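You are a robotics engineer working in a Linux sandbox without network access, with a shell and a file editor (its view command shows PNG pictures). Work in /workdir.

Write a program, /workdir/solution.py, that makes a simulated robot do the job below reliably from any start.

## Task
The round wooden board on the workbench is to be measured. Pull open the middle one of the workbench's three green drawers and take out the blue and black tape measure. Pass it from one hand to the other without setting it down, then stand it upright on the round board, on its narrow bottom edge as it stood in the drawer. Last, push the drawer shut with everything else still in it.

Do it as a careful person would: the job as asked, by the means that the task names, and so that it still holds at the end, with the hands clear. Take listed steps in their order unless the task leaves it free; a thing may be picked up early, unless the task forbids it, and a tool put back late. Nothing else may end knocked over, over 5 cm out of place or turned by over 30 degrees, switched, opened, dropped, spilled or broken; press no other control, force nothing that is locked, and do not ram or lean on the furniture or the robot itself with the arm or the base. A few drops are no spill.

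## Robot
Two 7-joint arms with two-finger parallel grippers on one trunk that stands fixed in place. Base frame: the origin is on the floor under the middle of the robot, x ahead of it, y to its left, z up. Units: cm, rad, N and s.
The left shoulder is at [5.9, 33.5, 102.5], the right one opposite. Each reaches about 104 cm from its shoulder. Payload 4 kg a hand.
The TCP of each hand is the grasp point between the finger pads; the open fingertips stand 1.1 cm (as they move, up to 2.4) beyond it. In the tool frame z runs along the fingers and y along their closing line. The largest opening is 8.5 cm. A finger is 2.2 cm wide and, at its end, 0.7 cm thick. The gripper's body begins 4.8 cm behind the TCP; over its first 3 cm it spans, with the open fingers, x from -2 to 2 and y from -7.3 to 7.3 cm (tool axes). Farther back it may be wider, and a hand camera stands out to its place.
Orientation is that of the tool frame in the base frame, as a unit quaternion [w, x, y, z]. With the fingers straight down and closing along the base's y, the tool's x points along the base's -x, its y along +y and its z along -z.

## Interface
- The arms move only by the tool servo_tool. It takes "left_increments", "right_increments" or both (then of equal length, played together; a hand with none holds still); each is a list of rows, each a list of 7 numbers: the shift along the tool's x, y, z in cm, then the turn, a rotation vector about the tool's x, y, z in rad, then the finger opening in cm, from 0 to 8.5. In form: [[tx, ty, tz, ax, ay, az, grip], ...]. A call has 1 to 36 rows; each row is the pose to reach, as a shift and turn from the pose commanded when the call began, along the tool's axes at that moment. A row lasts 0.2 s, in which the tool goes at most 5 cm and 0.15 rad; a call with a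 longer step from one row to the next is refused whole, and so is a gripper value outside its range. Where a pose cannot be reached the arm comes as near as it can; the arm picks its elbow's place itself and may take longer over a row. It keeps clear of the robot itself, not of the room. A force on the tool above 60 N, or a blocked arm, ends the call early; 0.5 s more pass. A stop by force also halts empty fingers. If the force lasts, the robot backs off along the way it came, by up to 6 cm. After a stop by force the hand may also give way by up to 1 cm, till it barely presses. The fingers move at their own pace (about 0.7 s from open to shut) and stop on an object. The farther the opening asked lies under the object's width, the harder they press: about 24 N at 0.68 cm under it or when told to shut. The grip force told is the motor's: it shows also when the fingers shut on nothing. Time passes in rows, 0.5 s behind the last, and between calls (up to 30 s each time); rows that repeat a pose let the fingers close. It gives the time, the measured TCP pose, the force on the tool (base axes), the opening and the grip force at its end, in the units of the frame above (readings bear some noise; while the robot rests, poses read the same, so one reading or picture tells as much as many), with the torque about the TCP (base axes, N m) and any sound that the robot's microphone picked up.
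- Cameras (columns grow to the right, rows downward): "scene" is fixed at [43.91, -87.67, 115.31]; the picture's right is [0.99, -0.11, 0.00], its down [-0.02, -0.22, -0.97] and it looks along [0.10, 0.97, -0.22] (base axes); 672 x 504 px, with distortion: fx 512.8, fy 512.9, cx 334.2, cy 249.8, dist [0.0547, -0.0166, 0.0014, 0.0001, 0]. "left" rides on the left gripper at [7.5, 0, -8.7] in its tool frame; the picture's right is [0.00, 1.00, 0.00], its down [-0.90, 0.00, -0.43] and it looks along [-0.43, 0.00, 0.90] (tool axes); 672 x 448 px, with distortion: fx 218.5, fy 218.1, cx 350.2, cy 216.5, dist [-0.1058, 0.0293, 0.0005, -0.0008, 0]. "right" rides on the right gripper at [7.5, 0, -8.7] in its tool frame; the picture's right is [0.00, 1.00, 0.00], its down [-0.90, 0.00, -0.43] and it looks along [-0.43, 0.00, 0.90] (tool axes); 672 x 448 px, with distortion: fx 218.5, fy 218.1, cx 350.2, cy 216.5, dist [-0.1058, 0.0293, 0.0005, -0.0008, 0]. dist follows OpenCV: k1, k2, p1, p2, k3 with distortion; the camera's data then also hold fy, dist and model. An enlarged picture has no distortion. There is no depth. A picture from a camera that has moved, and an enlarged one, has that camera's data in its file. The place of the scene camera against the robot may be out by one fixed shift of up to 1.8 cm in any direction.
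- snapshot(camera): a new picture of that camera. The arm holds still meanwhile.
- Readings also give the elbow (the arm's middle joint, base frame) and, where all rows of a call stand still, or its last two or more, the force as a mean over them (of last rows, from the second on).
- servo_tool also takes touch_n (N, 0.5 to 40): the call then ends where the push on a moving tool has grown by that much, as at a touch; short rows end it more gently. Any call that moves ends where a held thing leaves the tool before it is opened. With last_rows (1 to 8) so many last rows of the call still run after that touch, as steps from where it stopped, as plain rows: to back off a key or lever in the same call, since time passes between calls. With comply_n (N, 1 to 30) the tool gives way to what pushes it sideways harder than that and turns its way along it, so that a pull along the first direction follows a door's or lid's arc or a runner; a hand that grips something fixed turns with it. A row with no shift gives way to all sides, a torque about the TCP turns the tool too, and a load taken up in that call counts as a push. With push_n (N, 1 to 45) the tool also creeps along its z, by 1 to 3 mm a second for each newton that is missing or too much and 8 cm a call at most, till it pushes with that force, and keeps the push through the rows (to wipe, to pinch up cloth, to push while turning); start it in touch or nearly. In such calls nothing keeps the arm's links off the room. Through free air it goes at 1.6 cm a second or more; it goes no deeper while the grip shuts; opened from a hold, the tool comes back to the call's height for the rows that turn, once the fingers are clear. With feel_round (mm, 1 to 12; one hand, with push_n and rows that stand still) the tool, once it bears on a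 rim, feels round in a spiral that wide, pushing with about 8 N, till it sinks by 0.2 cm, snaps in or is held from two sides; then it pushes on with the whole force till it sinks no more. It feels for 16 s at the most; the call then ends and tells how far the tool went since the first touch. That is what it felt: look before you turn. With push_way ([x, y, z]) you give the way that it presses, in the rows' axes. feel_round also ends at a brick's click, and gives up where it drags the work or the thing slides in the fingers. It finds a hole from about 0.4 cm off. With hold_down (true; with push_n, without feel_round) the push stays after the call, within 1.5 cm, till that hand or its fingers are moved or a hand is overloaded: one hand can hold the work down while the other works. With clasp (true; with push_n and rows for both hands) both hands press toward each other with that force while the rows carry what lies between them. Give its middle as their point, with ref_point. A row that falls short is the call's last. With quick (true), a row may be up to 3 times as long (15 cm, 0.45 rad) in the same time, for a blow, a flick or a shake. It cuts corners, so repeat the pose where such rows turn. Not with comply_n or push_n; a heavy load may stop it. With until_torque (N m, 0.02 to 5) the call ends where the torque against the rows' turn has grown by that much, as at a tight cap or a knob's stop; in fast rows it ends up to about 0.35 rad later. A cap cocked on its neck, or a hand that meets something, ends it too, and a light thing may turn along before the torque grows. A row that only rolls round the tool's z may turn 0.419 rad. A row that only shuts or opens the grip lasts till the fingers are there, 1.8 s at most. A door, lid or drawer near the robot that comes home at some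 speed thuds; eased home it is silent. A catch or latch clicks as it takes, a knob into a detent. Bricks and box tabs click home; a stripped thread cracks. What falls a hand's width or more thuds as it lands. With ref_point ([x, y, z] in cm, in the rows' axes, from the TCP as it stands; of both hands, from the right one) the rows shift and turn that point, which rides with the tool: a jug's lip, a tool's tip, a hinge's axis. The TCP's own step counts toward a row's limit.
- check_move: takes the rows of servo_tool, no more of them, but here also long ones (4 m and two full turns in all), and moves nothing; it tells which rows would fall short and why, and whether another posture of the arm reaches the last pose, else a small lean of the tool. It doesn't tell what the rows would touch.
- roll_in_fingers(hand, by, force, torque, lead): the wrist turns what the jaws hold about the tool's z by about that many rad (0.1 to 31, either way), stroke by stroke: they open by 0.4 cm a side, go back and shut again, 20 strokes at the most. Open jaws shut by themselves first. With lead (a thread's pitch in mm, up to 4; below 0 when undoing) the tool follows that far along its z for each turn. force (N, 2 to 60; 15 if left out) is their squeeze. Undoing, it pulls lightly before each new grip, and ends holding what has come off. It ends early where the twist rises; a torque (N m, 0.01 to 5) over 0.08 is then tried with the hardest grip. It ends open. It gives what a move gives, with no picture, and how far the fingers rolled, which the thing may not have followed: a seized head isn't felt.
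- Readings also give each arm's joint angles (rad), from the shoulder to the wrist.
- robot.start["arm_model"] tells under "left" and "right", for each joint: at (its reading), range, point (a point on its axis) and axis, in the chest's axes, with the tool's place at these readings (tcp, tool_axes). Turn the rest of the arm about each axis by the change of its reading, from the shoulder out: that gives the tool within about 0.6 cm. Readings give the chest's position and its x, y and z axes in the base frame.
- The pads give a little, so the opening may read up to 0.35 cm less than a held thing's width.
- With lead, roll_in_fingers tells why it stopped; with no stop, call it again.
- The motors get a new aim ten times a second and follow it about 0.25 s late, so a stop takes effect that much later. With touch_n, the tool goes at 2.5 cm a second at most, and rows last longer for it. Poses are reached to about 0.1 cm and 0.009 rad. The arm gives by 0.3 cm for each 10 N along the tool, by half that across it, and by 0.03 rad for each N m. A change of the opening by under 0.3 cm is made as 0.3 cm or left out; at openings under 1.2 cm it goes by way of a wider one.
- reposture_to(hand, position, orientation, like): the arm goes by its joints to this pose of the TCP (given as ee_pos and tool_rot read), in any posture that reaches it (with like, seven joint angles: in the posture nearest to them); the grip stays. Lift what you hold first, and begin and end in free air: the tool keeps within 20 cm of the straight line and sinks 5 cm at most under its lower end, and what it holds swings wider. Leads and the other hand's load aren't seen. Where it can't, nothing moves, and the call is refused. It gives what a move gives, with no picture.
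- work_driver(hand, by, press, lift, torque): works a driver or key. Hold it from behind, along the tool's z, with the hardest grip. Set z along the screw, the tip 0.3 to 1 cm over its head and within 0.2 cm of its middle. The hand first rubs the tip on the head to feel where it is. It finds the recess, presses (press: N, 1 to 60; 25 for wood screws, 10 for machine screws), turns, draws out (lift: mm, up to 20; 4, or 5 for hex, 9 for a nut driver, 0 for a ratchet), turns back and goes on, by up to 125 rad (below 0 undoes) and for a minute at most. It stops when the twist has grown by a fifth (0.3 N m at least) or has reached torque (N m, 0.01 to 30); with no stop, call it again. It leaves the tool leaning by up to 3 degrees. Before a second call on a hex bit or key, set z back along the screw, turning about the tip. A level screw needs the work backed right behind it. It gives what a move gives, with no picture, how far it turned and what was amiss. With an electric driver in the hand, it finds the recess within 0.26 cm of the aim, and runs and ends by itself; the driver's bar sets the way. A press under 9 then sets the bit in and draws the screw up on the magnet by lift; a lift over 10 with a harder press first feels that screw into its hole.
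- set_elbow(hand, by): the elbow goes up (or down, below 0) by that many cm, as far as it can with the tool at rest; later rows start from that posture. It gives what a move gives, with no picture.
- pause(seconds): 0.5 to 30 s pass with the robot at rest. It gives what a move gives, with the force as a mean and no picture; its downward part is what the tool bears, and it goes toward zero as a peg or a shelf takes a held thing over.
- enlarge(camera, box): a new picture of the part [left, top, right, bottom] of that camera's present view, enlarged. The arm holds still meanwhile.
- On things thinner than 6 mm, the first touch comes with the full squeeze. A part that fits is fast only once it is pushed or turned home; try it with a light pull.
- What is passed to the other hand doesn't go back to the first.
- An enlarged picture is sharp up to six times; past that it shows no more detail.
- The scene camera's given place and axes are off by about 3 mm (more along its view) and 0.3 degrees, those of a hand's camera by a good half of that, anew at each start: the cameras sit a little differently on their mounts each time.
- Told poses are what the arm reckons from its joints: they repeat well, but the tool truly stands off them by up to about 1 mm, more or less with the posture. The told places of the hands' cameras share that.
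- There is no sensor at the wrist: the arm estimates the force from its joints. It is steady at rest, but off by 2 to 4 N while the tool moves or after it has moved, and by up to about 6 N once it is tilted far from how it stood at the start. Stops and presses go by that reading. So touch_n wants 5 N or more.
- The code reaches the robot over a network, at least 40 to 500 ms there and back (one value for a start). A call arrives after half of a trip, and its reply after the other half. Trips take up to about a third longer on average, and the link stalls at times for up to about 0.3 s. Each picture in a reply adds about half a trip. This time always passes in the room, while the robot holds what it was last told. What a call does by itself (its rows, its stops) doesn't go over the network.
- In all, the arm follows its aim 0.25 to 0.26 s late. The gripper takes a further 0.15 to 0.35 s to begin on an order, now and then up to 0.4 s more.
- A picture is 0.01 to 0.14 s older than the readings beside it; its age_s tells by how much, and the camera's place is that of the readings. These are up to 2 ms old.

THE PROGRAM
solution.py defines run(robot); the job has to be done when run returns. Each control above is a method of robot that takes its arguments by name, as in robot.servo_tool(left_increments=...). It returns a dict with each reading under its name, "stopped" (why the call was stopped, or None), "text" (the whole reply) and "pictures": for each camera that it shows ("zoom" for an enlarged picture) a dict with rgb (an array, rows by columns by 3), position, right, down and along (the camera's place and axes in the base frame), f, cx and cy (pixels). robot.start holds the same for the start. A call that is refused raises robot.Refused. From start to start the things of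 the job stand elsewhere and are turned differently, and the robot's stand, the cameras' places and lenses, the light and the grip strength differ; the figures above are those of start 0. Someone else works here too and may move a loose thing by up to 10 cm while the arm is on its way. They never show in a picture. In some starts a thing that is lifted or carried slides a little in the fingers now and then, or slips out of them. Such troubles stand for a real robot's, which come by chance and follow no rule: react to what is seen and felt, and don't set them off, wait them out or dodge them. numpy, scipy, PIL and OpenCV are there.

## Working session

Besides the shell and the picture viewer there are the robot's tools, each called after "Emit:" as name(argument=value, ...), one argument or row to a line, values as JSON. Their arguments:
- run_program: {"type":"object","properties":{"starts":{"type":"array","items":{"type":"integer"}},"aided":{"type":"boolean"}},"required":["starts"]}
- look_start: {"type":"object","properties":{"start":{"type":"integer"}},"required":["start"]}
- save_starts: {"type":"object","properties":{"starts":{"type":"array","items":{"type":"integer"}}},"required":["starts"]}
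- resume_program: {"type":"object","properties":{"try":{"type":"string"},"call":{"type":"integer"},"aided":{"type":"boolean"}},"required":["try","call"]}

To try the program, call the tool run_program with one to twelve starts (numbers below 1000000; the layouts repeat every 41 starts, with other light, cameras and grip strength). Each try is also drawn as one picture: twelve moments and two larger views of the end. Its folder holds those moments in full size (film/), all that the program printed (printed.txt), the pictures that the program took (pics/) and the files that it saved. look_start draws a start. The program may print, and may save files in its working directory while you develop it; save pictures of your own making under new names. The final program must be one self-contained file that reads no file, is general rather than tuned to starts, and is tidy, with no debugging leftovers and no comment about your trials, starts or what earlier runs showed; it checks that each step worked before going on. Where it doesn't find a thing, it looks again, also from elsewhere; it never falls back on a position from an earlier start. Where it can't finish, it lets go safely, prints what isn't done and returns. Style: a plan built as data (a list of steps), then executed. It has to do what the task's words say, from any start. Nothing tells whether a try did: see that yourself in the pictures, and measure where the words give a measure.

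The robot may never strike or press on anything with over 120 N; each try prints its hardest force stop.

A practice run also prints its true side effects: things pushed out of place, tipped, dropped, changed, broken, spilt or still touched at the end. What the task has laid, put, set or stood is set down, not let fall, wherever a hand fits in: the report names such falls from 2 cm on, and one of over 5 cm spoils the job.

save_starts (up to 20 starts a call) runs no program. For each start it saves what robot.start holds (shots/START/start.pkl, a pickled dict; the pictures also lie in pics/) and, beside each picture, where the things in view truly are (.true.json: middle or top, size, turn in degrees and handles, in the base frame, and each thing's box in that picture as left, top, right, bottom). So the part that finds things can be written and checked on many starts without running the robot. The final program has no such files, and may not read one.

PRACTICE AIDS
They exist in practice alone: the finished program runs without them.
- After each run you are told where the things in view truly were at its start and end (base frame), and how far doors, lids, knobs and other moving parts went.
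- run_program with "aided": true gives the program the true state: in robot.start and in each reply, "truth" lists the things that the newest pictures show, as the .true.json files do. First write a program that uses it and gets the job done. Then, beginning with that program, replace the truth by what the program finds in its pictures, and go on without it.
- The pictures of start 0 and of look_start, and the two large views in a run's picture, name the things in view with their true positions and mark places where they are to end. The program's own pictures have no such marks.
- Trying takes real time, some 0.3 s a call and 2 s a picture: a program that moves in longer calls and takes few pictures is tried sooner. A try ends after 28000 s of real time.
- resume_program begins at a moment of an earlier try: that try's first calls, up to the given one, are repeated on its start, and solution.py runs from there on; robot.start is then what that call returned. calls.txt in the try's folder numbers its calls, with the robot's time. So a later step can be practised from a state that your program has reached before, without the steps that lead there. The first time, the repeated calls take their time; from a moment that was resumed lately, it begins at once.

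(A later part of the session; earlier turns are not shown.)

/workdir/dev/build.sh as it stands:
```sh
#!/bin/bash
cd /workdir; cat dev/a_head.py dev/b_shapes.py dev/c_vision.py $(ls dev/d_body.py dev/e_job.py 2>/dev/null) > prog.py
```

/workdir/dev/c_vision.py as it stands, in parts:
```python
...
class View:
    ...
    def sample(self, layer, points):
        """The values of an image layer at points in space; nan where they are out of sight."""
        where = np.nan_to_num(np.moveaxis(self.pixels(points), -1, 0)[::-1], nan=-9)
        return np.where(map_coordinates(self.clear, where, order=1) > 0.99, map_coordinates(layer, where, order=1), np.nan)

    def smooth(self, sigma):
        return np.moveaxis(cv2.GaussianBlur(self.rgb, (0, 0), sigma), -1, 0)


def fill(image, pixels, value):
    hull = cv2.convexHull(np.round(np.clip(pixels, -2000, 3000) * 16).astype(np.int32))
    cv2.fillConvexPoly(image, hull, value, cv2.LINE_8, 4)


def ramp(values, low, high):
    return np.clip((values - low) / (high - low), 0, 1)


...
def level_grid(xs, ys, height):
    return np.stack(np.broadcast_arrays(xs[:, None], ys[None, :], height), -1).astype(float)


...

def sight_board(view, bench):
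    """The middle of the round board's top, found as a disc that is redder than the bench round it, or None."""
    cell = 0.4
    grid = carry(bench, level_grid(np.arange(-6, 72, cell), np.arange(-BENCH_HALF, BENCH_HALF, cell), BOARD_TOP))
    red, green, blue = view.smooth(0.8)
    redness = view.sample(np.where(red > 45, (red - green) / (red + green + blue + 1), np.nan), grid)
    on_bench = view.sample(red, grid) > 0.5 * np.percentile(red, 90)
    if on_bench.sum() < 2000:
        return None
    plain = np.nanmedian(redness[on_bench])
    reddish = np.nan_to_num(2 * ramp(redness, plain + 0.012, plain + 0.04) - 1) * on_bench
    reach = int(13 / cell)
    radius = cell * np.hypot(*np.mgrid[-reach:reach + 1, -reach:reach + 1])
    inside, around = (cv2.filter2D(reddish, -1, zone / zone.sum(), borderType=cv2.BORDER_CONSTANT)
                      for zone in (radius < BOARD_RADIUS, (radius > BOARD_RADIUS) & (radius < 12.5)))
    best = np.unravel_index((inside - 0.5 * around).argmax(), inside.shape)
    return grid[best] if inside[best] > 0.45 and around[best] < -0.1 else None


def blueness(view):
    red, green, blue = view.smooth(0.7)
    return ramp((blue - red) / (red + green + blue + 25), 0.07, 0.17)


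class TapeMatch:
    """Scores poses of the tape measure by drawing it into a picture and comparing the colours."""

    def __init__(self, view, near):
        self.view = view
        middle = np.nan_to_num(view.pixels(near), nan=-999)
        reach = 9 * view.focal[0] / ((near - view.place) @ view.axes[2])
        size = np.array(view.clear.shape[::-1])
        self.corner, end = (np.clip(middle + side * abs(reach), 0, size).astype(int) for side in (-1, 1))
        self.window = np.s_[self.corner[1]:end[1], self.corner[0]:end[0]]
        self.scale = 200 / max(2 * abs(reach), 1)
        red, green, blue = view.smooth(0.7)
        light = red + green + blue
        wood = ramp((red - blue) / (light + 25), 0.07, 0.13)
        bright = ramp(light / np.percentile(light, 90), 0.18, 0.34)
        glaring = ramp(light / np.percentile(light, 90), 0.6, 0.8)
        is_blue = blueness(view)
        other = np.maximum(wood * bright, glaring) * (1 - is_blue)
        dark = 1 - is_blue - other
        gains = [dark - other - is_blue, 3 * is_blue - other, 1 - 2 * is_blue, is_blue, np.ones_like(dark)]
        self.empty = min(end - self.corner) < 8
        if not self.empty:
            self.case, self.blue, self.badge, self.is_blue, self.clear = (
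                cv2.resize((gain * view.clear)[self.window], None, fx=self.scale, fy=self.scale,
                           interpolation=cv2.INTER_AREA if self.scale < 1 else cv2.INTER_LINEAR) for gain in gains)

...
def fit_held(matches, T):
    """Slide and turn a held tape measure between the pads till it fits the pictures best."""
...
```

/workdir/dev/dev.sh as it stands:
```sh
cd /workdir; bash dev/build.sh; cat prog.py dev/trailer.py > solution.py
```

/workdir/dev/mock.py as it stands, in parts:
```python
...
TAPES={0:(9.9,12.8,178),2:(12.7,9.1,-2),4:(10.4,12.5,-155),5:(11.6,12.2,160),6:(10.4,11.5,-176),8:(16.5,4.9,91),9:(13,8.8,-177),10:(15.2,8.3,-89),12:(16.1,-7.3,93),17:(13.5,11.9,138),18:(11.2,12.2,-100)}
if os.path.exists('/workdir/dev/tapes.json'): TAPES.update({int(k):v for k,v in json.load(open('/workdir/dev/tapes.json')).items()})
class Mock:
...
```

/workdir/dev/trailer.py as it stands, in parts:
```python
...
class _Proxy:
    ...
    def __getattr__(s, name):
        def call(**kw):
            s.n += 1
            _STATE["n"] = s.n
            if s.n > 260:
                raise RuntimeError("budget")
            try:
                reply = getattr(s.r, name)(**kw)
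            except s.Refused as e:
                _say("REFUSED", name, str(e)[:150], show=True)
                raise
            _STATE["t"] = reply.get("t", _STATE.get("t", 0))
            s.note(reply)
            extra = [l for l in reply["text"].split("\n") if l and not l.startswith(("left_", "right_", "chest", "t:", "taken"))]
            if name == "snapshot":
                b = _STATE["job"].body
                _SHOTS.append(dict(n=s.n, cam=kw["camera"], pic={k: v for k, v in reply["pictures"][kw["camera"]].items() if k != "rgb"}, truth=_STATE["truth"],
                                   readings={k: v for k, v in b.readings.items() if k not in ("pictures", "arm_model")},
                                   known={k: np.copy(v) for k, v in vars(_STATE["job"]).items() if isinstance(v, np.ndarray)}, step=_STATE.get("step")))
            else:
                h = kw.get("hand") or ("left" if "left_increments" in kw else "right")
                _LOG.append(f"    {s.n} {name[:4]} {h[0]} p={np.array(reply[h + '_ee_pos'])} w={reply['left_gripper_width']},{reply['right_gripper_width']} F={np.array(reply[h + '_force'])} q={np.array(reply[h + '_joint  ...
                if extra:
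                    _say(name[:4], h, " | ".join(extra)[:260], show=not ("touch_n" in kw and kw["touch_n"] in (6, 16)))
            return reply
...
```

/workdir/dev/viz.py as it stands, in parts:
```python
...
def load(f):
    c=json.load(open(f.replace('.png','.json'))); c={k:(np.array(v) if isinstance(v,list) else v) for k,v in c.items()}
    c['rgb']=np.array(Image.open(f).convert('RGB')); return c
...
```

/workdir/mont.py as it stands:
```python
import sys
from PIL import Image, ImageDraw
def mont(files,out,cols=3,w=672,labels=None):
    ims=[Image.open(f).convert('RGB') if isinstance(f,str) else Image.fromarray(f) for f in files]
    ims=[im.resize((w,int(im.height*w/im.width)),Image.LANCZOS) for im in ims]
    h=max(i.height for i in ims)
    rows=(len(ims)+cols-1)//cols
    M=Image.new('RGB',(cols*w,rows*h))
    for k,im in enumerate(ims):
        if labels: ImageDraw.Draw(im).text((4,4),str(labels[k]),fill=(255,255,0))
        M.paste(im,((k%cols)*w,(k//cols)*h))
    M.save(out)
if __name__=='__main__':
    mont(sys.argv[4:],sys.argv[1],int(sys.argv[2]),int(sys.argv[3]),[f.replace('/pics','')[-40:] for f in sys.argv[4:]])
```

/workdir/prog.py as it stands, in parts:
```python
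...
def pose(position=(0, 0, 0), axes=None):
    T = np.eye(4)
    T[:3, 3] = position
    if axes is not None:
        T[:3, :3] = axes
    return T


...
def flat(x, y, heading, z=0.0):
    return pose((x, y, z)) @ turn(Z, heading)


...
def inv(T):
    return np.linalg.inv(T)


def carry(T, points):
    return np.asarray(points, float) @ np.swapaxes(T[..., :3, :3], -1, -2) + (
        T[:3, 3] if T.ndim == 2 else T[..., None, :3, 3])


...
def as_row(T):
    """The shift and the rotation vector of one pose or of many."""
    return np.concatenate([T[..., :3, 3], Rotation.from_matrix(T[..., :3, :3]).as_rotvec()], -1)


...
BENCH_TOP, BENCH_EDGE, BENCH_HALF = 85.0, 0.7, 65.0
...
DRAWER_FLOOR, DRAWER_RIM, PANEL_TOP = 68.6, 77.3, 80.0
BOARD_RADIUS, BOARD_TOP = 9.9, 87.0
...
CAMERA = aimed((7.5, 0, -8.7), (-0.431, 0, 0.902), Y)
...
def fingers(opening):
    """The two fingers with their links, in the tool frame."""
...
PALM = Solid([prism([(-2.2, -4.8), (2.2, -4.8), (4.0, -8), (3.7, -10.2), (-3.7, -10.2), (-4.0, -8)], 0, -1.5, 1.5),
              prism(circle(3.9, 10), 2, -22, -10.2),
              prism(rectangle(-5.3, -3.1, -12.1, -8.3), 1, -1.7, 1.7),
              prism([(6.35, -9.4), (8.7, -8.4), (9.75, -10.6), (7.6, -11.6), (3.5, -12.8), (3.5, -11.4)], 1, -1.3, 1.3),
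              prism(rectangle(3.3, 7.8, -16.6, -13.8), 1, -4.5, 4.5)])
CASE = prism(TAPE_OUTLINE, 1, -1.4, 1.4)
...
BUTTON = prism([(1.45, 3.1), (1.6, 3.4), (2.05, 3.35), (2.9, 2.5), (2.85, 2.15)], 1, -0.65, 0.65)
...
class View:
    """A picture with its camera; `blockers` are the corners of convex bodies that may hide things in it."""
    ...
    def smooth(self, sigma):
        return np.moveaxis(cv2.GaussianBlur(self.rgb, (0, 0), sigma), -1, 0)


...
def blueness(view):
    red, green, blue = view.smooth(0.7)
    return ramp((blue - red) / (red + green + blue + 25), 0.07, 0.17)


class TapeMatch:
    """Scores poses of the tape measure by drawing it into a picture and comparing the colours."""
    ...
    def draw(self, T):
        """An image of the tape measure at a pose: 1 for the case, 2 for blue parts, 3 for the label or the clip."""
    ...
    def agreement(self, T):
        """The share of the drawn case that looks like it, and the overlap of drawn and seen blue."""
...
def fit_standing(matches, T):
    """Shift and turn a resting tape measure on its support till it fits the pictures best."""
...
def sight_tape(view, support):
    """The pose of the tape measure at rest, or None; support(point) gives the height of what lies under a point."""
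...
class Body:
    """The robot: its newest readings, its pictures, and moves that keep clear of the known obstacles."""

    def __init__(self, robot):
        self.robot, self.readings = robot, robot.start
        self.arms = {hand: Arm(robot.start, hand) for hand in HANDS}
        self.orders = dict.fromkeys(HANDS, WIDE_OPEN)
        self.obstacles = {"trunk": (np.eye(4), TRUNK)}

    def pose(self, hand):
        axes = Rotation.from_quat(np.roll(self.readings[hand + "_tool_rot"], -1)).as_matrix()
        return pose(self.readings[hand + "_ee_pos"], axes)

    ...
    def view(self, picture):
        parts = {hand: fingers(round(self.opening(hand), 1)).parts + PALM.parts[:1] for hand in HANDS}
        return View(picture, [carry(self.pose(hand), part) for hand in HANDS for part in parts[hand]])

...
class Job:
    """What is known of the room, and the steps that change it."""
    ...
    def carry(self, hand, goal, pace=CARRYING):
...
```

```bash
cd /workdir; sed -i 's/"chest", "t:", "taken"))\]/"chest", "t:", "taken")) and "joints allow" not in l]/' dev/trailer.py; grep -v "joints allow" runs/011_start9/log.txt | cut -c1-190; python3 mont.py m.png 4 500 $(ls runs/011_start9/pics/*.png | grep -v /000_)
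```

```text
[0 0s] == find the workbench
[0 0s] == find the round board
[0 0s] see_board [ 89.44 -18.82  87.  ] err [4.16 2.22]
[0 0s] == pull the middle drawer open
    1 serv l p=[50.09 -2.17 84.38] w=8.52,8.52 F=[ 2.8 -1.1 -2.3] q=[ 0.73  0.87 -0.5   2.02  1.9   1.18  2.06]
    2 serv l p=[57.02 -2.   75.29] w=3.4,8.52 F=[ 2.  -2.7 -1.9] q=[ 0.67  1.1  -0.4   1.86  2.1   1.13  2.01]
    3 serv l p=[60.71 -2.17 72.86] w=3.44,8.52 F=[ 3.  -2.4 -2.2] q=[ 0.62  1.17 -0.38  1.76  2.15  1.08  2.05]
    4 serv l p=[60.71 -2.21 72.94] w=0.96,8.52 F=[ 4.2 -2.1  0.5] q=[ 0.63  1.17 -0.38  1.76  2.15  1.08  2.05]
    5 serv l p=[53.08 -2.23 72.96] w=0.96,8.52 F=[13.3 -7.  -1. ] q=[ 0.72  1.16 -0.42  1.91  2.11  1.23  1.91]
    6 serv l p=[32.96 -2.21 73.3 ] w=0.96,8.52 F=[13.  -4.2  7.4] q=[ 0.81  1.01 -0.69  2.12  1.72  1.1   1.93]
    7 serv l p=[32.96 -2.21 73.3 ] w=3.04,8.52 F=[ 3.6  0.7 -1.8] q=[ 0.81  1.01 -0.69  2.12  1.72  1.1   1.94]
    8 serv l p=[30.07 -1.93 76.64] w=3.04,8.52 F=[ 4.  -2.2 -3.5] q=[ 0.83  0.92 -0.76  2.15  1.59  1.1   1.96]
    9 serv l p=[30.53 -2.18 86.15] w=3.04,8.52 F=[ 2.1 -1.4 -2.7] q=[ 0.74  0.7  -0.89  2.09  1.34  1.15  2.25]
    10 serv r p=[ 25.01 -66.48 110.08] w=3.04,8.52 F=[ 0.  -1.2 -0.5] q=[-1.19  0.18 -0.16  1.49  0.02  1.48  1.56]
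    11 serv l p=[42.64 -2.19 92.72] w=3.04,8.52 F=[ 0.1  2.  -1.9] q=[ 0.29  0.73 -0.86  1.45  0.56  1.22  1.93]
    12 serv l p=[42.66 -2.14 92.73] w=8.52,8.52 F=[ 0.2  1.9 -1.9] q=[ 0.29  0.73 -0.86  1.45  0.56  1.22  1.93]
[13 37s] see_drawer s=27.81 err [ 0.12 -0.06]
[13 37s] see_tape NONE
[13 37s] == take the tape measure out
    14 serv l p=[42.53 -1.95 92.64] w=8.52,8.52 F=[-0.5 -0.4 -1.8] q=[ 0.28  0.73 -0.85  1.46  0.56  1.21  1.93]
[15 39s] see_tape NONE
    16 serv l p=[44.02 -6.29 92.69] w=8.52,8.52 F=[ 1.4  0.5 -2.3] q=[ 0.46  0.76 -0.66  1.29  0.46  1.25  1.32]
[17 42s] see_tape [12.92  8.68 72.  ] -173 err [-0.19 -0.07 -0.1 ] yaw 4 tilt 0/1
    18 serv l p=[47.32  6.85 92.62] w=8.52,8.52 F=[ 1.4 -1.4 -2.3] q=[ 0.55  0.53 -0.02  1.55  0.01  1.06 -0.7 ]
    19 serv l p=[47.15  6.86 83.6 ] w=8.52,8.52 F=[1.1 0.2 0.1] q=[ 0.54  0.66 -0.04  1.66  0.04  0.83 -0.72]
[20 51s] see_tape [13.09  8.62 72.  ] -178 err [-0.02 -0.15 -0.1 ] yaw -1 tilt 0/1
    21 serv l p=[47.36  6.7  83.58] w=5.04,8.52 F=[ 1.7 -0.6 -0.5] q=[ 0.52  0.66 -0.07  1.65  0.05  0.83 -0.64]
    22 serv l p=[47.4   6.72 78.54] w=5.04,8.52 F=[0.2 0.3 0.9] q=[ 0.52  0.75 -0.06  1.68  0.06  0.71 -0.65]
    23 serv l p=[47.4   6.7  74.64] w=5.04,8.52 F=[0.2 0.7 0. ] q=[ 0.53  0.82 -0.05  1.7   0.07  0.63 -0.66]
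    24 serv l p=[47.41  6.7  74.68] w=3.2,8.52 F=[0.3 1.3 0.3] q=[ 0.53  0.82 -0.05  1.7   0.07  0.63 -0.66]
    25 serv l p=[47.39  6.64 79.6 ] w=3.2,8.52 F=[ 0.1 -0.5 -4.6] q=[ 0.53  0.73 -0.05  1.67  0.06  0.74 -0.65]
    26 serv l p=[47.3   6.74 95.58] w=3.2,8.52 F=[ 1.2  1.  -5.7] q=[ 0.52  0.5  -0.07  1.49  0.04  1.15 -0.64]
[26 65s] == pass it to the other hand
    27 serv l p=[70.11 -1.08 95.48] w=3.2,8.52 F=[-0.1  0.7 -4. ] q=[ 0.73  0.87  0.41  0.93 -0.14  1.05 -2.04]
    28 repo r p=[ 53.52 -45.42 103.16] w=3.2,8.52 F=[-1.1 -2.5  0.3] q=[-0.55  0.59  0.21  1.37 -0.79  1.59  2.08]
    29 repo r p=[ 69.35 -16.44  97.28] w=3.2,8.52 F=[-0.4  0.1  0.2] q=[ 0.07  0.99  0.56  1.26 -1.58  1.68  2.63]
[31 76s] see_hold moved [-0.05 -0.22 -0.58]  prior 
    32 serv r p=[70.36 -9.64 94.77] w=3.2,6.04 F=[ 0.1 -1.2  1.7] q=[ 0.17  1.02  0.52  1.27 -1.63  1.55  2.62]
    33 serv r p=[71.38 -4.12 92.32] w=3.2,6.04 F=[-1.6 -1.1  1.2] q=[ 0.25  1.07  0.49  1.23 -1.68  1.47  2.6 ]
    34 serv r p=[71.37 -4.12 92.31] w=3.2,3.2 F=[-0.3  0.2  2.9] q=[ 0.25  1.07  0.49  1.23 -1.68  1.47  2.6 ]
    35 serv l p=[70.13 -1.1  95.44] w=4.84,3.2 F=[ 2.2 -0.1 -3.3] q=[ 0.73  0.87  0.41  0.92 -0.14  1.06 -2.04]
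    36 serv l p=[ 66.76  -1.05 103.83] w=4.84,3.2 F=[ 2.5  0.3 -2.7] q=[ 0.78  0.75  0.43  0.88 -0.12  1.22 -2.06]
[36 88s] == stand it on the round board
    37 serv l p=[ 41.85  46.64 109.94] w=8.52,3.2 F=[ 1.4 -1.5 -0.8] q=[ 0.16  0.18  0.66  1.52 -0.12  1.48 -1.42]
    38 serv r p=[ 87.66 -19.81  93.81] w=8.52,3.2 F=[-1.4 -1.7 -4.1] q=[ 0.25  0.98  0.52  1.38 -2.12  0.82  2.08]
[39 96s] see_hold moved [-0.2  -0.1   3.01] err [ 0.24 -0.01  0.16] yaw 0 tilt 3/1 prior err [ 0.05 -0.01  0.05] yaw 0 tilt 0/1
[39 96s] see_board [ 89.44 -18.82  87.  ] err [4.16 2.22]
    40 serv r p=[ 87.19 -19.26  93.91] w=8.52,3.2 F=[-0.9 -1.5 -2.6] q=[ 0.5   0.94  0.61  1.49 -2.5   0.45  2.13]
[41 97s] see_hold moved [-0.16 -0.35 -0.53] err [ 0.41 -0.    0.59] yaw 0 tilt 0/2 prior err [ 0.24 -0.    0.25] yaw 0 tilt 0/2
[41 97s] see_board [ 89.44 -18.82  87.  ] err [4.16 2.22]
    42 serv r p=[ 87.09 -19.29  94.35] w=8.52,3.2 F=[-1.2 -1.  -1.3] q=[ 0.5   0.93  0.61  1.49 -2.48  0.45  2.12]
[43 99s] see_hold moved [-0.04 -0.02 -0.14] err [ 0.45 -0.04  0.57] yaw 0 tilt 0/2 prior err [ 0.41 -0.04  0.55] yaw 0 tilt 0/2
[43 99s] see_board [ 89.44 -18.82  87.  ] err [4.16 2.22]
```

View /workdir/m.png

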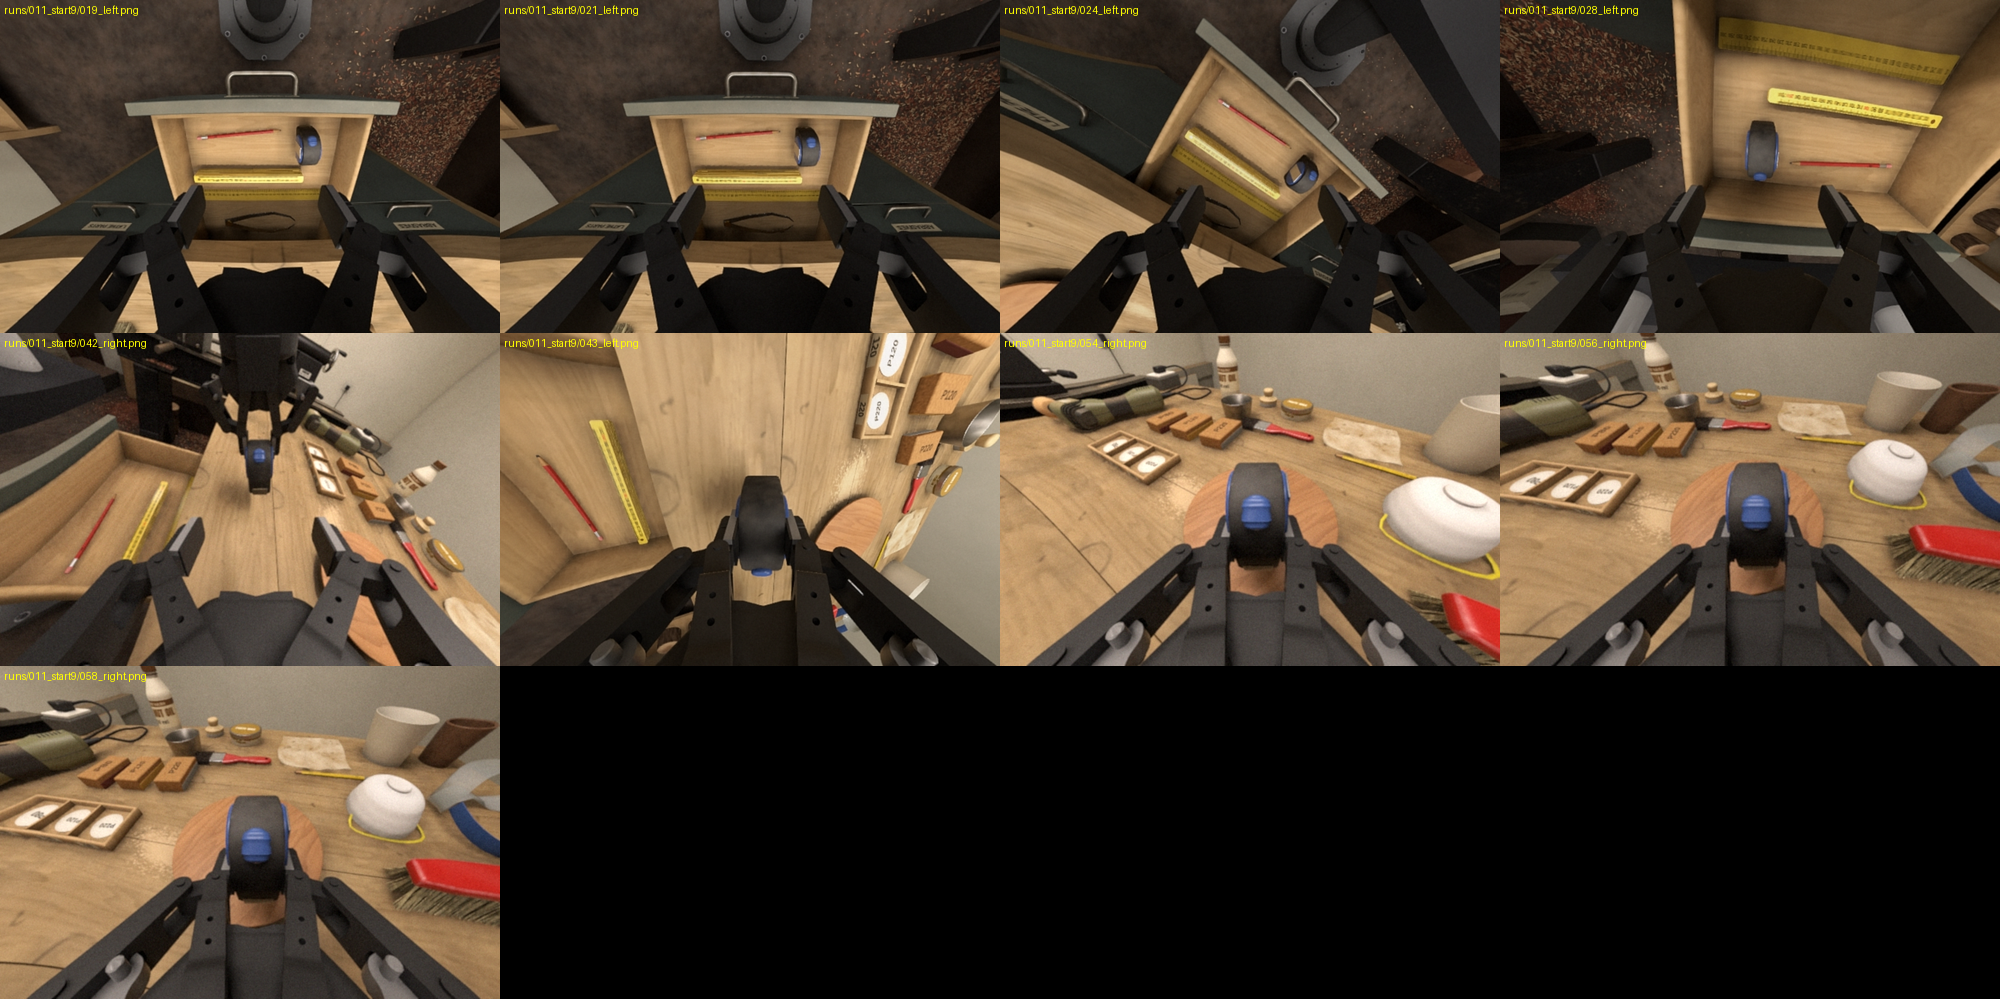

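View /workdir/runs/011_start9/film.png

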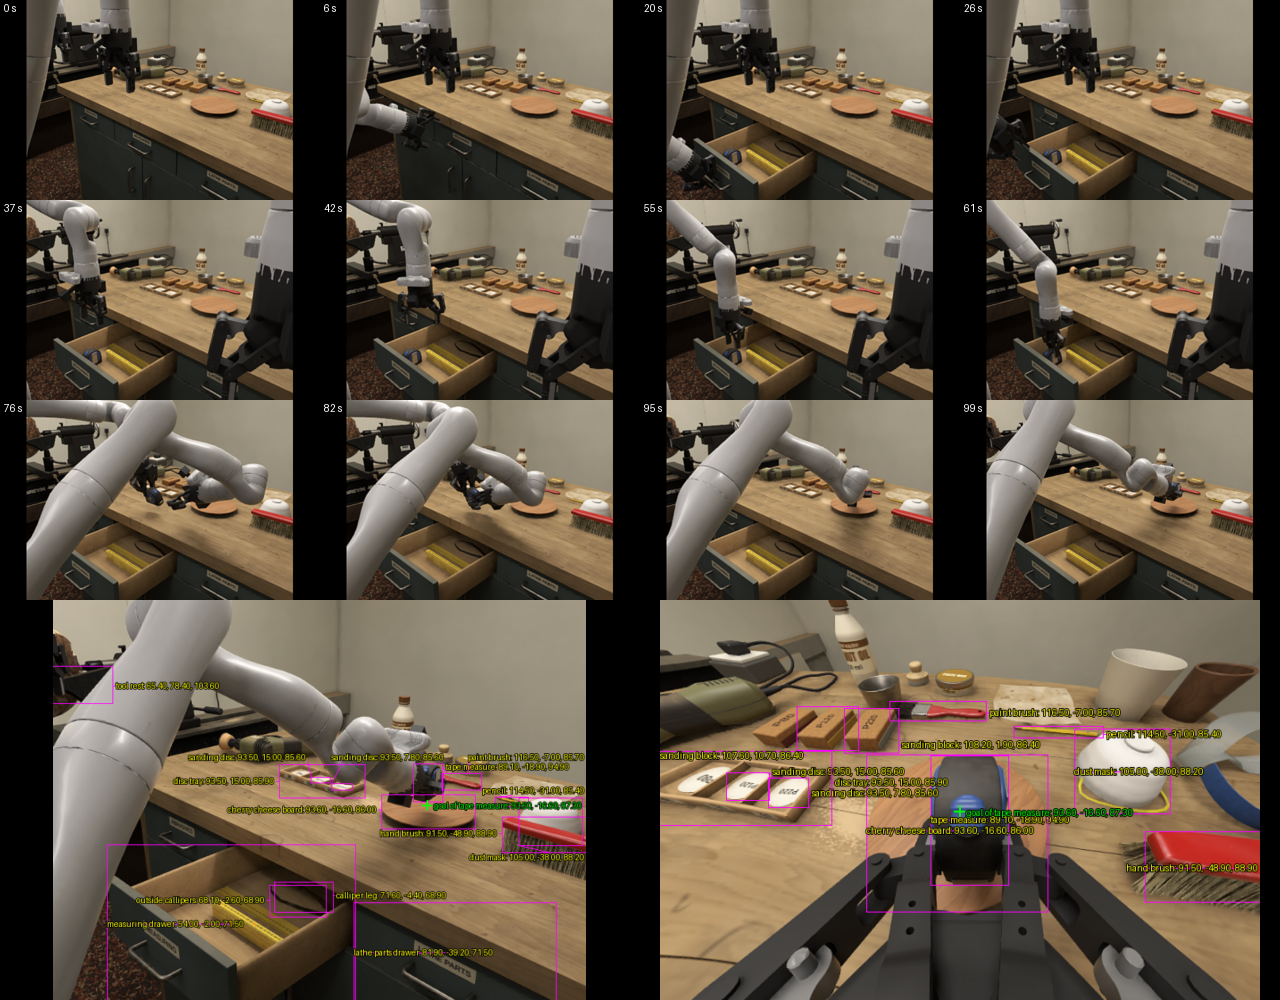

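```bash
cd /workdir; cat > dev/off.py <<'E'
import sys,pickle,glob,os,time,json
sys.path[:0]=['/workdir','/workdir/dev']
from prog import *
import viz
from PIL import Image
np.set_printoptions(precision=2,suppress=True,linewidth=200)
def shots(pattern):
    for d in sorted(glob.glob('/workdir/runs/'+pattern)):
        if not os.path.exists(d+'/shots.pkl'): continue
        S=pickle.load(open(d+'/shots.pkl','rb')); F=[f for f in sorted(glob.glob(d+'/pics/*.png')) if '/000_' not in f]
        for s,f in zip(S,F):
            s['file']=f; s['name']=f.split('runs/')[1].replace('/pics','')[:-4]; s['pic']['rgb']=np.array(Image.open(f).convert('RGB'))
            b=Body.__new__(Body); b.readings=s['readings']; s['body']=b; s['view']=b.view(s['pic'])
            j=Job.__new__(Job); j.body=b; j.hold=j.tape=None; vars(j).update(s['known']); s['job']=j
            s['true']=lambda n,s=s: next((t for k,t in s['truth'].items() if n in k),None)
            yield s
def sheet(ims,cols=4,w=500):
    fs=[]
    for k,im in enumerate(ims):
        fs.append(f'/tmp/v{k}.png'); cv2.imwrite(fs[-1],im[...,::-1] if im.ndim==3 else im)
    os.system(f'cd /workdir; python3 mont.py m.png {cols} {w} '+' '.join(fs))
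def outline(s,T,im=None,col=(0,255,0),sc=2):
    P=carry(T,CASE); n=len(P)//2; B=carry(T,BUTTON); m=len(B)//2
    return viz.draw(s['pic'],[(P[k+o],P[(k+1)%n+o]) for o in (0,n) for k in range(n)]+[(B[k+o],B[(k+1)%m+o]) for o in (0,m) for k in range(m)],col=col,im=im,s=sc)
E
cat > t3.py <<'E'
from dev.off import *
for s in list(shots('011*'))[:4]:
    v=s['view']; blue = cv2.GaussianBlur(blueness(v) * v.clear, (0, 0), v.focal[0] / 25)
    t=s['true']('tape'); T=flat(*t['centre'][:2],t['yaw'],72); m=TapeMatch(v,T[:3,3])
    print(s['name'],blue.max(),np.unravel_index(blue.argmax(),blue.shape),m.agreement(fit_standing([m],T)[0]),sight_tape(v,s['job'].support) is not None)
    if s['n']==13: sheet([cv2.resize(x,None,fx=3,fy=3) for x in (v.rgb[m.window].astype(np.uint8),(m.case*127+128).astype(np.uint8),(m.is_blue*255).astype(np.uint8),m.draw(T)*80)])
E
python3 t3.py
```

```text
011_start9/019_left 0.24698658 (np.int64(189), np.int64(419)) (0.651883602142334, 0.6034443378448486) False
011_start9/021_left 0.24617171 (np.int64(191), np.int64(417)) (0.643943727016449, 0.5948278307914734) False
011_start9/024_left 0.19428709 (np.int64(235), np.int64(419)) (0.7663916349411011, 0.4838157594203949) True
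011_start9/028_left 0.25848296 (np.int64(237), np.int64(349)) (0.7796332836151123, 0.5659247636795044) True
```

View /workdir/m.png

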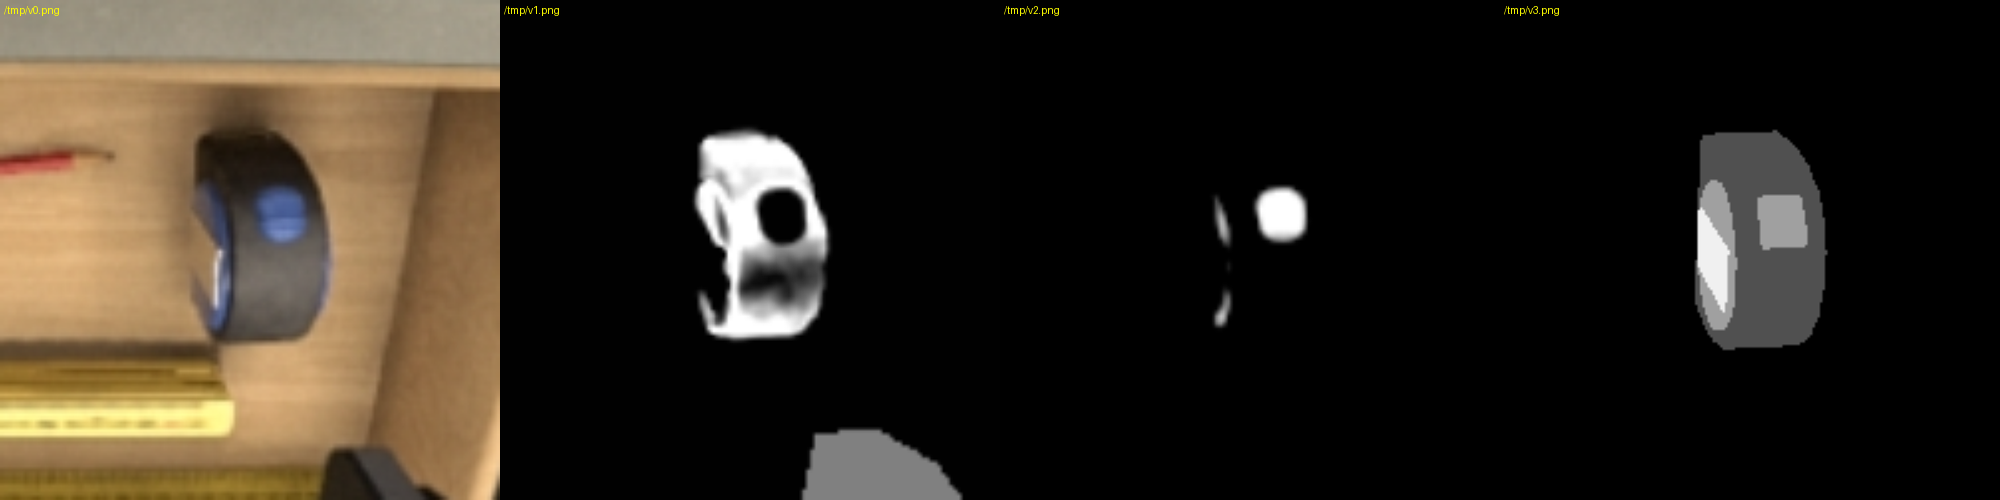

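```bash
cd /workdir; cat > t3.py <<'E'
from dev.off import *
items=[]
for i in (2,4,5,6,8,9,10,12,17,18):
    f=sorted(glob.glob(f'runs/006_start{i}/pics/*_right.png'))[-1]; c=viz.load(f)
    tool=pose(c['position'],np.array([c['right'],c['down'],c['along']]).T)@inv(CAMERA)
    V=View(c,[carry(tool,p) for p in fingers(8.5).parts+PALM.parts[:1]])
    items.append((str(i),V,sight_tape(V,lambda p:DRAWER_FLOOR)))
for s in shots('011*'):
    t=s['true']('tape')
    if t: items.append((s['name'],s['view'],flat(*t['centre'][:2],t['yaw'],t['centre'][2]+.05)))
for n,V,T in items:
    m=TapeMatch(V,T[:3,3]); im=cv2.resize(m.draw(T),V.rgb[m.window].shape[1::-1],interpolation=cv2.INTER_NEAREST)
    r,g,b=V.smooth(.7); L=r+g+b; w=np.log((r+6)/(b+6)); 
    ref=np.median(w[(L>np.percentile(L,75))&(V.clear>0)]); Lr=np.percentile(L,90)
    w=(w-ref)[m.window]; l=(L/Lr)[m.window]; k=np.ones((3,3),np.uint8); cl=V.clear[m.window]>0
    case=(cv2.erode((im==1).astype(np.uint8),k)>0)&cl; bl=(im==2)&cl; out=(cv2.dilate(im,np.ones((5,5),np.uint8))==0)&cl
    print(n,'ref %.2f'%ref,'case',np.percentile(w[case],(10,50,90)),np.percentile(l[case],(10,50,90)),'blue',np.percentile(w[bl],(10,50,75)),'out',np.percentile(w[out],(5,25,50)),np.percentile(l[out],(5,25,50)))
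E
python3 t3.py
```

```text
2 ref 0.56 case [-0.42 -0.39 -0.04] [0.16 0.5  0.65] blue [-1.13 -0.82 -0.5 ] out [-0.14  0.04  0.07] [0.35 0.49 0.64]
4 ref 0.53 case [-0.4  -0.37  0.29] [0.09 0.47 0.62] blue [-1.14 -0.86 -0.54] out [-0.38 -0.14  0.04] [0.24 0.47 0.72]
5 ref 0.55 case [-0.42 -0.4  -0.02] [0.18 0.51 0.62] blue [-1.16 -0.85 -0.58] out [-0.38  0.01  0.05] [0.25 0.46 0.64]
6 ref 0.51 case [-0.43 -0.4   0.13] [0.12 0.48 0.59] blue [-1.14 -0.82 -0.56] out [-0.37 -0.05  0.03] [0.28 0.5  0.69]
8 ref 0.55 case [-0.43 -0.39 -0.18] [0.27 0.53 0.65] blue [-1.08 -0.81 -0.61] out [0.01 0.03 0.07] [0.39 0.48 0.72]
9 ref 0.58 case [-0.44 -0.39  0.12] [0.17 0.52 0.65] blue [-1.17 -0.9  -0.66] out [-0.03  0.04  0.08] [0.38 0.48 0.66]
10 ref 0.53 case [-0.43 -0.39 -0.15] [0.22 0.51 0.64] blue [-1.17 -0.87 -0.61] out [0.01 0.04 0.08] [0.35 0.45 0.63]
12 ref 0.53 case [-0.44 -0.39 -0.13] [0.26 0.51 0.65] blue [-1.17 -0.88 -0.62] out [0.02 0.04 0.08] [0.33 0.48 0.64]
17 ref 0.53 case [-0.42 -0.39 -0.12] [0.24 0.54 0.66] blue [-1.11 -0.8  -0.63] out [-0.41  0.03  0.07] [0.27 0.46 0.63]
18 ref 0.50 case [-0.44 -0.39 -0.05] [0.17 0.41 0.6 ] blue [-1.22 -0.97 -0.76] out [-0.4  -0.04  0.04] [0.23 0.44 0.66]
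011_start9/019_left ref 0.56 case [-0.44 -0.4   0.12] [0.16 0.57 0.76] blue [-1.17 -0.86 -0.63] out [-0.4  -0.01  0.02] [0.57 0.76 0.96]
011_start9/021_left ref 0.56 case [-0.45 -0.41  0.15] [0.16 0.58 0.76] blue [-1.18 -0.84 -0.57] out [-0.4  -0.01  0.02] [0.58 0.77 0.98]
011_start9/024_left ref 0.56 case [-0.43 -0.38  0.13] [0.15 0.51 0.66] blue [-1.14 -0.75 -0.58] out [-0.37  0.    0.03] [0.48 0.64 0.83]
011_start9/028_left ref 0.61 case [-0.48 -0.46 -0.27] [0.3  0.58 0.68] blue [-1.24 -0.93 -0.67] out [-0.06 -0.03  0.03] [0.35 0.6  0.78]
011_start9/054_right ref 0.46 case [-0.34 -0.25  0.24] [0.07 0.45 0.64] blue [-1.16 -0.98 -0.54] out [-0.22  0.05  0.12] [0.41 0.79 0.87]
011_start9/056_right ref 0.55 case [-0.48 -0.34  0.12] [0.08 0.49 0.66] blue [-1.25 -1.08 -0.46] out [-0.36 -0.09  0.04] [0.46 0.83 0.91]
011_start9/058_right ref 0.55 case [-0.42 -0.33  0.13] [0.08 0.49 0.66] blue [-1.24 -1.09 -0.59] out [-0.36 -0.1   0.04] [0.47 0.83 0.91]
```

```bash
cd /workdir; python3 - <<'E'
s=open('dev/c_vision.py').read()
a=s.index('def sight_board'); b=s.index('class TapeMatch')
s=s[:a]+'''def sight_board(view, bench):
    """The middle of the round board's top, found as a disc that is redder than the bench round it, or None."""
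    cell = 0.4
    grid = carry(bench, level_grid(np.arange(-6, 72, cell), np.arange(-BENCH_HALF, BENCH_HALF, cell), BOARD_TOP))
    red, green, blue = view.smooth(0.8)
    warmth, light = view.tones()
    redness = view.sample(np.log((red + 6) / (green + 6)) - 0.25 * warmth, grid)
    wooden = view.sample(ramp(warmth, -0.3, -0.15) * ramp(light, 0.35, 0.5), grid) > 0.9
    if wooden.sum() < 2000:
        return None
    plain = np.median(redness[wooden])
    reddish = np.where(wooden, 2 * ramp(redness, plain + 0.02, plain + 0.08) - 1, 0)
    reach = int(13 / cell)
    radius = cell * np.hypot(*np.mgrid[-reach:reach + 1, -reach:reach + 1])
    zones = (radius < BOARD_RADIUS, (radius > BOARD_RADIUS) & (radius < 12.5))
    inside, around, inside_seen, around_seen = (
        cv2.filter2D(layer, -1, zone / zones[0].sum(), borderType=cv2.BORDER_CONSTANT)
        for layer in (reddish, wooden * 1.0) for zone in zones)
    best = np.unravel_index((inside - 0.3 * around).argmax(), inside.shape)
    fits = inside[best] > 0.6 * inside_seen[best] and around[best] < -0.4 * around_seen[best]
    return grid[best] if fits and inside[best] > 0.2 else None


def blueness(view):
    return ramp(view.tones()[0], -0.55, -0.8)


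'''+s[b:]
a=s.index('        red, green, blue = view.smooth(0.7)\n        light = red'); b=s.index('        dark = 1 - is_blue - other')
s=s[:a]+'''        warmth, light = view.tones()
        is_blue = blueness(view)
        other = np.maximum(ramp(warmth, -0.28, -0.14) * ramp(light, 0.22, 0.36), ramp(light, 0.85, 1.0)) * (1 - is_blue)
'''+s[b:]
s=s.replace('''        return np.moveaxis(cv2.GaussianBlur(self.rgb, (0, 0), sigma), -1, 0)
''','''        return np.moveaxis(cv2.GaussianBlur(self.rgb, (0, 0), sigma), -1, 0)

    def tones(self):
        """Warmth (0 for wood, about -0.4 for grey, lower for blue) and lightness (1 for well-lit wood) of each pixel."""
        red, green, blue = self.smooth(0.7)
        warmth, light = np.log((red + 6) / (blue + 6)), red + green + blue
        return warmth - np.percentile(warmth[light > np.percentile(light, 75)], 65), light / np.percentile(light, 90)
''')
open('dev/c_vision.py','w').write(s)
E
bash dev/dev.sh; python3 t2.py; cat > t3.py <<'E'
from dev.off import *
for s in shots('011*'):
    v=s['view']; j=s['job']; t=s['true']('tape')
    b=sight_board(v,j.bench); print(s['name'],None if b is None else (b-(93.6,-16.6,87))[:2],end=' ')
    if t:
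        T0=flat(*t['centre'][:2],t['yaw'],t['centre'][2]+.05)
        T=sight_tape(v,j.support) if j.hold is None else fit_held([TapeMatch(v,T0[:3,3])],T0)
        print(None if T is None else (as_row(inv(T0)@T)*(1,1,1,57,57,57),TapeMatch(v,T[:3,3]).agreement(T)),end='')
    print()
E
python3 t3.py; python3 t.py | awk '{print $1, $(NF-3),$(NF-2),$(NF-1)}' | paste - - - - 
```

```text
2 drawer [-0.03 -0.11] -0.26 0.72 tape [-0.18 -0.36] 0.0 1.0 [0.9  0.72] 0.9
4 drawer [-0.52 -0.17] -0.02 0.71 tape [-0.58 -0.14] 1.5 1.0 [0.92 0.72] 0.9
5 drawer [-0.3  -0.03] -0.02 0.72 tape [-0.29 -0.03] 2.5 1.0 [0.9  0.73] 0.9
6 drawer [-0.35  0.  ] -0.14 0.7 tape [-0.44 -0.16] 2.4 1.0 [0.87 0.73] 0.9
8 drawer [-0.38 -0.19] -0.11 0.69 tape [-0.56 -0.31] -0.3 1.0 [0.88 0.76] 0.9
9 drawer [0.31 0.14] 0.39 0.54 tape [ 0.1  -0.26] 1.8 1.0 [0.84 0.76] 1.0
10 drawer [0.1 0. ] -0.15 0.72 tape [-0.09 -0.1 ] -0.5 1.0 [0.85 0.7 ] 0.9
12 drawer [ 0.11 -0.23] -0.27 0.72 tape [ 0.02 -0.35] 1.2 1.0 [0.84 0.73] 1.0
17 drawer [0.03 0.07] 0.44 0.55 tape [-0.12 -0.25] 1.8 1.0 [0.89 0.8 ] 1.0
18 drawer [0.09 0.02] -0.08 0.73 tape [-0.15  0.09] 3.1 1.0 [0.89 0.64] 0.9
011_start9/019_left None (array([0.14, 0.01, 0.05, 0.  , 0.  , 2.23]), (0.860045850276947, 0.7391580939292908))
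011_start9/021_left None (array([0.16, 0.05, 0.05, 0.  , 0.  , 1.86]), (0.8514100909233093, 0.742943525314331))
011_start9/024_left None (array([0.14, 0.09, 0.05, 0.  , 0.  , 2.64]), (0.8088574409484863, 0.7587080001831055))
011_start9/028_left None (array([-0.08,  0.09,  0.05,  0.  ,  0.  , -0.34]), (0.9262452125549316, 0.5176206231117249))
011_start9/042_right None 
011_start9/043_left [-0.55  0.57] 
011_start9/054_right [-0.55  0.17] (array([-0.06,  0.  ,  0.07,  0.  ,  2.71,  0.  ]), (0.8300220966339111, 0.6917926669120789))
011_start9/056_right [-0.55  0.17] (array([ 0.04,  0.  ,  0.16, -0.  ,  0.2 ,  0.  ]), (0.809935986995697, 0.7057698369026184))
011_start9/058_right [-0.55  0.17] (array([-0.05,  0.  ,  0.11, -0.  ,  1.11,  0.  ]), (0.8197027444839478, 0.7058553695678711))
0 [-0.8 -2. ]	1 [ 72.3 -10.6]	2 0.37 0.61] None	3 0.52] [-1.2 5.3]
4 0.46] [-1.3 -1.4]	5 0.48] [-3.5 -3.5]	6 0.51] [-0.6 0.6]	7 [ 90.7 -14.5]
8 0.58] [-0. 0.1]	9 ] [-4.2 -2.2]	10 0.54] [-0.7 -1.9]	11 0.56] [84. -3.3]
12 ] [-0.9 -3.1]	13 0.43] [-1.8 -0.2]	14 ] [-1. 5.2]	15 0.57] [-3.5 -6.3]
16 [91.5 2. ]	17 0.55] [-0.8 2.2]	18 0.55] [-0.1 -0.4]	19 0.55] [-1.4 0.9]
20 0.53] [-0.7 -2.1]	21 0.57] [-1. 1.3]	22 0.53] [82.2 -3.5]	23 0.41] [-1.8 -1.3]
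24 0.48] [-1.5 -2.3]	25 0.46] [-0.4 2.2]	26 0.41] [71.7 45.9]	27 0.34 0.65] None
28 0.63] [-3.2 -2.3]	29 0.44] [-1.3 2.6]	30 0.51] [-4.3 -3.3]	31 0.55] [-3.7 -2.5]
32 0.57] [-0.1 1.3]	33 0.55] [-0.7 -0.9]	34 [-1.4 2. ]	35 0.53] [85.8 -2.5]
36 0.38 0.61] None	37 0.47] [-1.3 -2.2]	38 0.58] [-3. -3.5]	39 0.54] [79.8 1.7]
40 0.57] [-5.1 4.3]			
```

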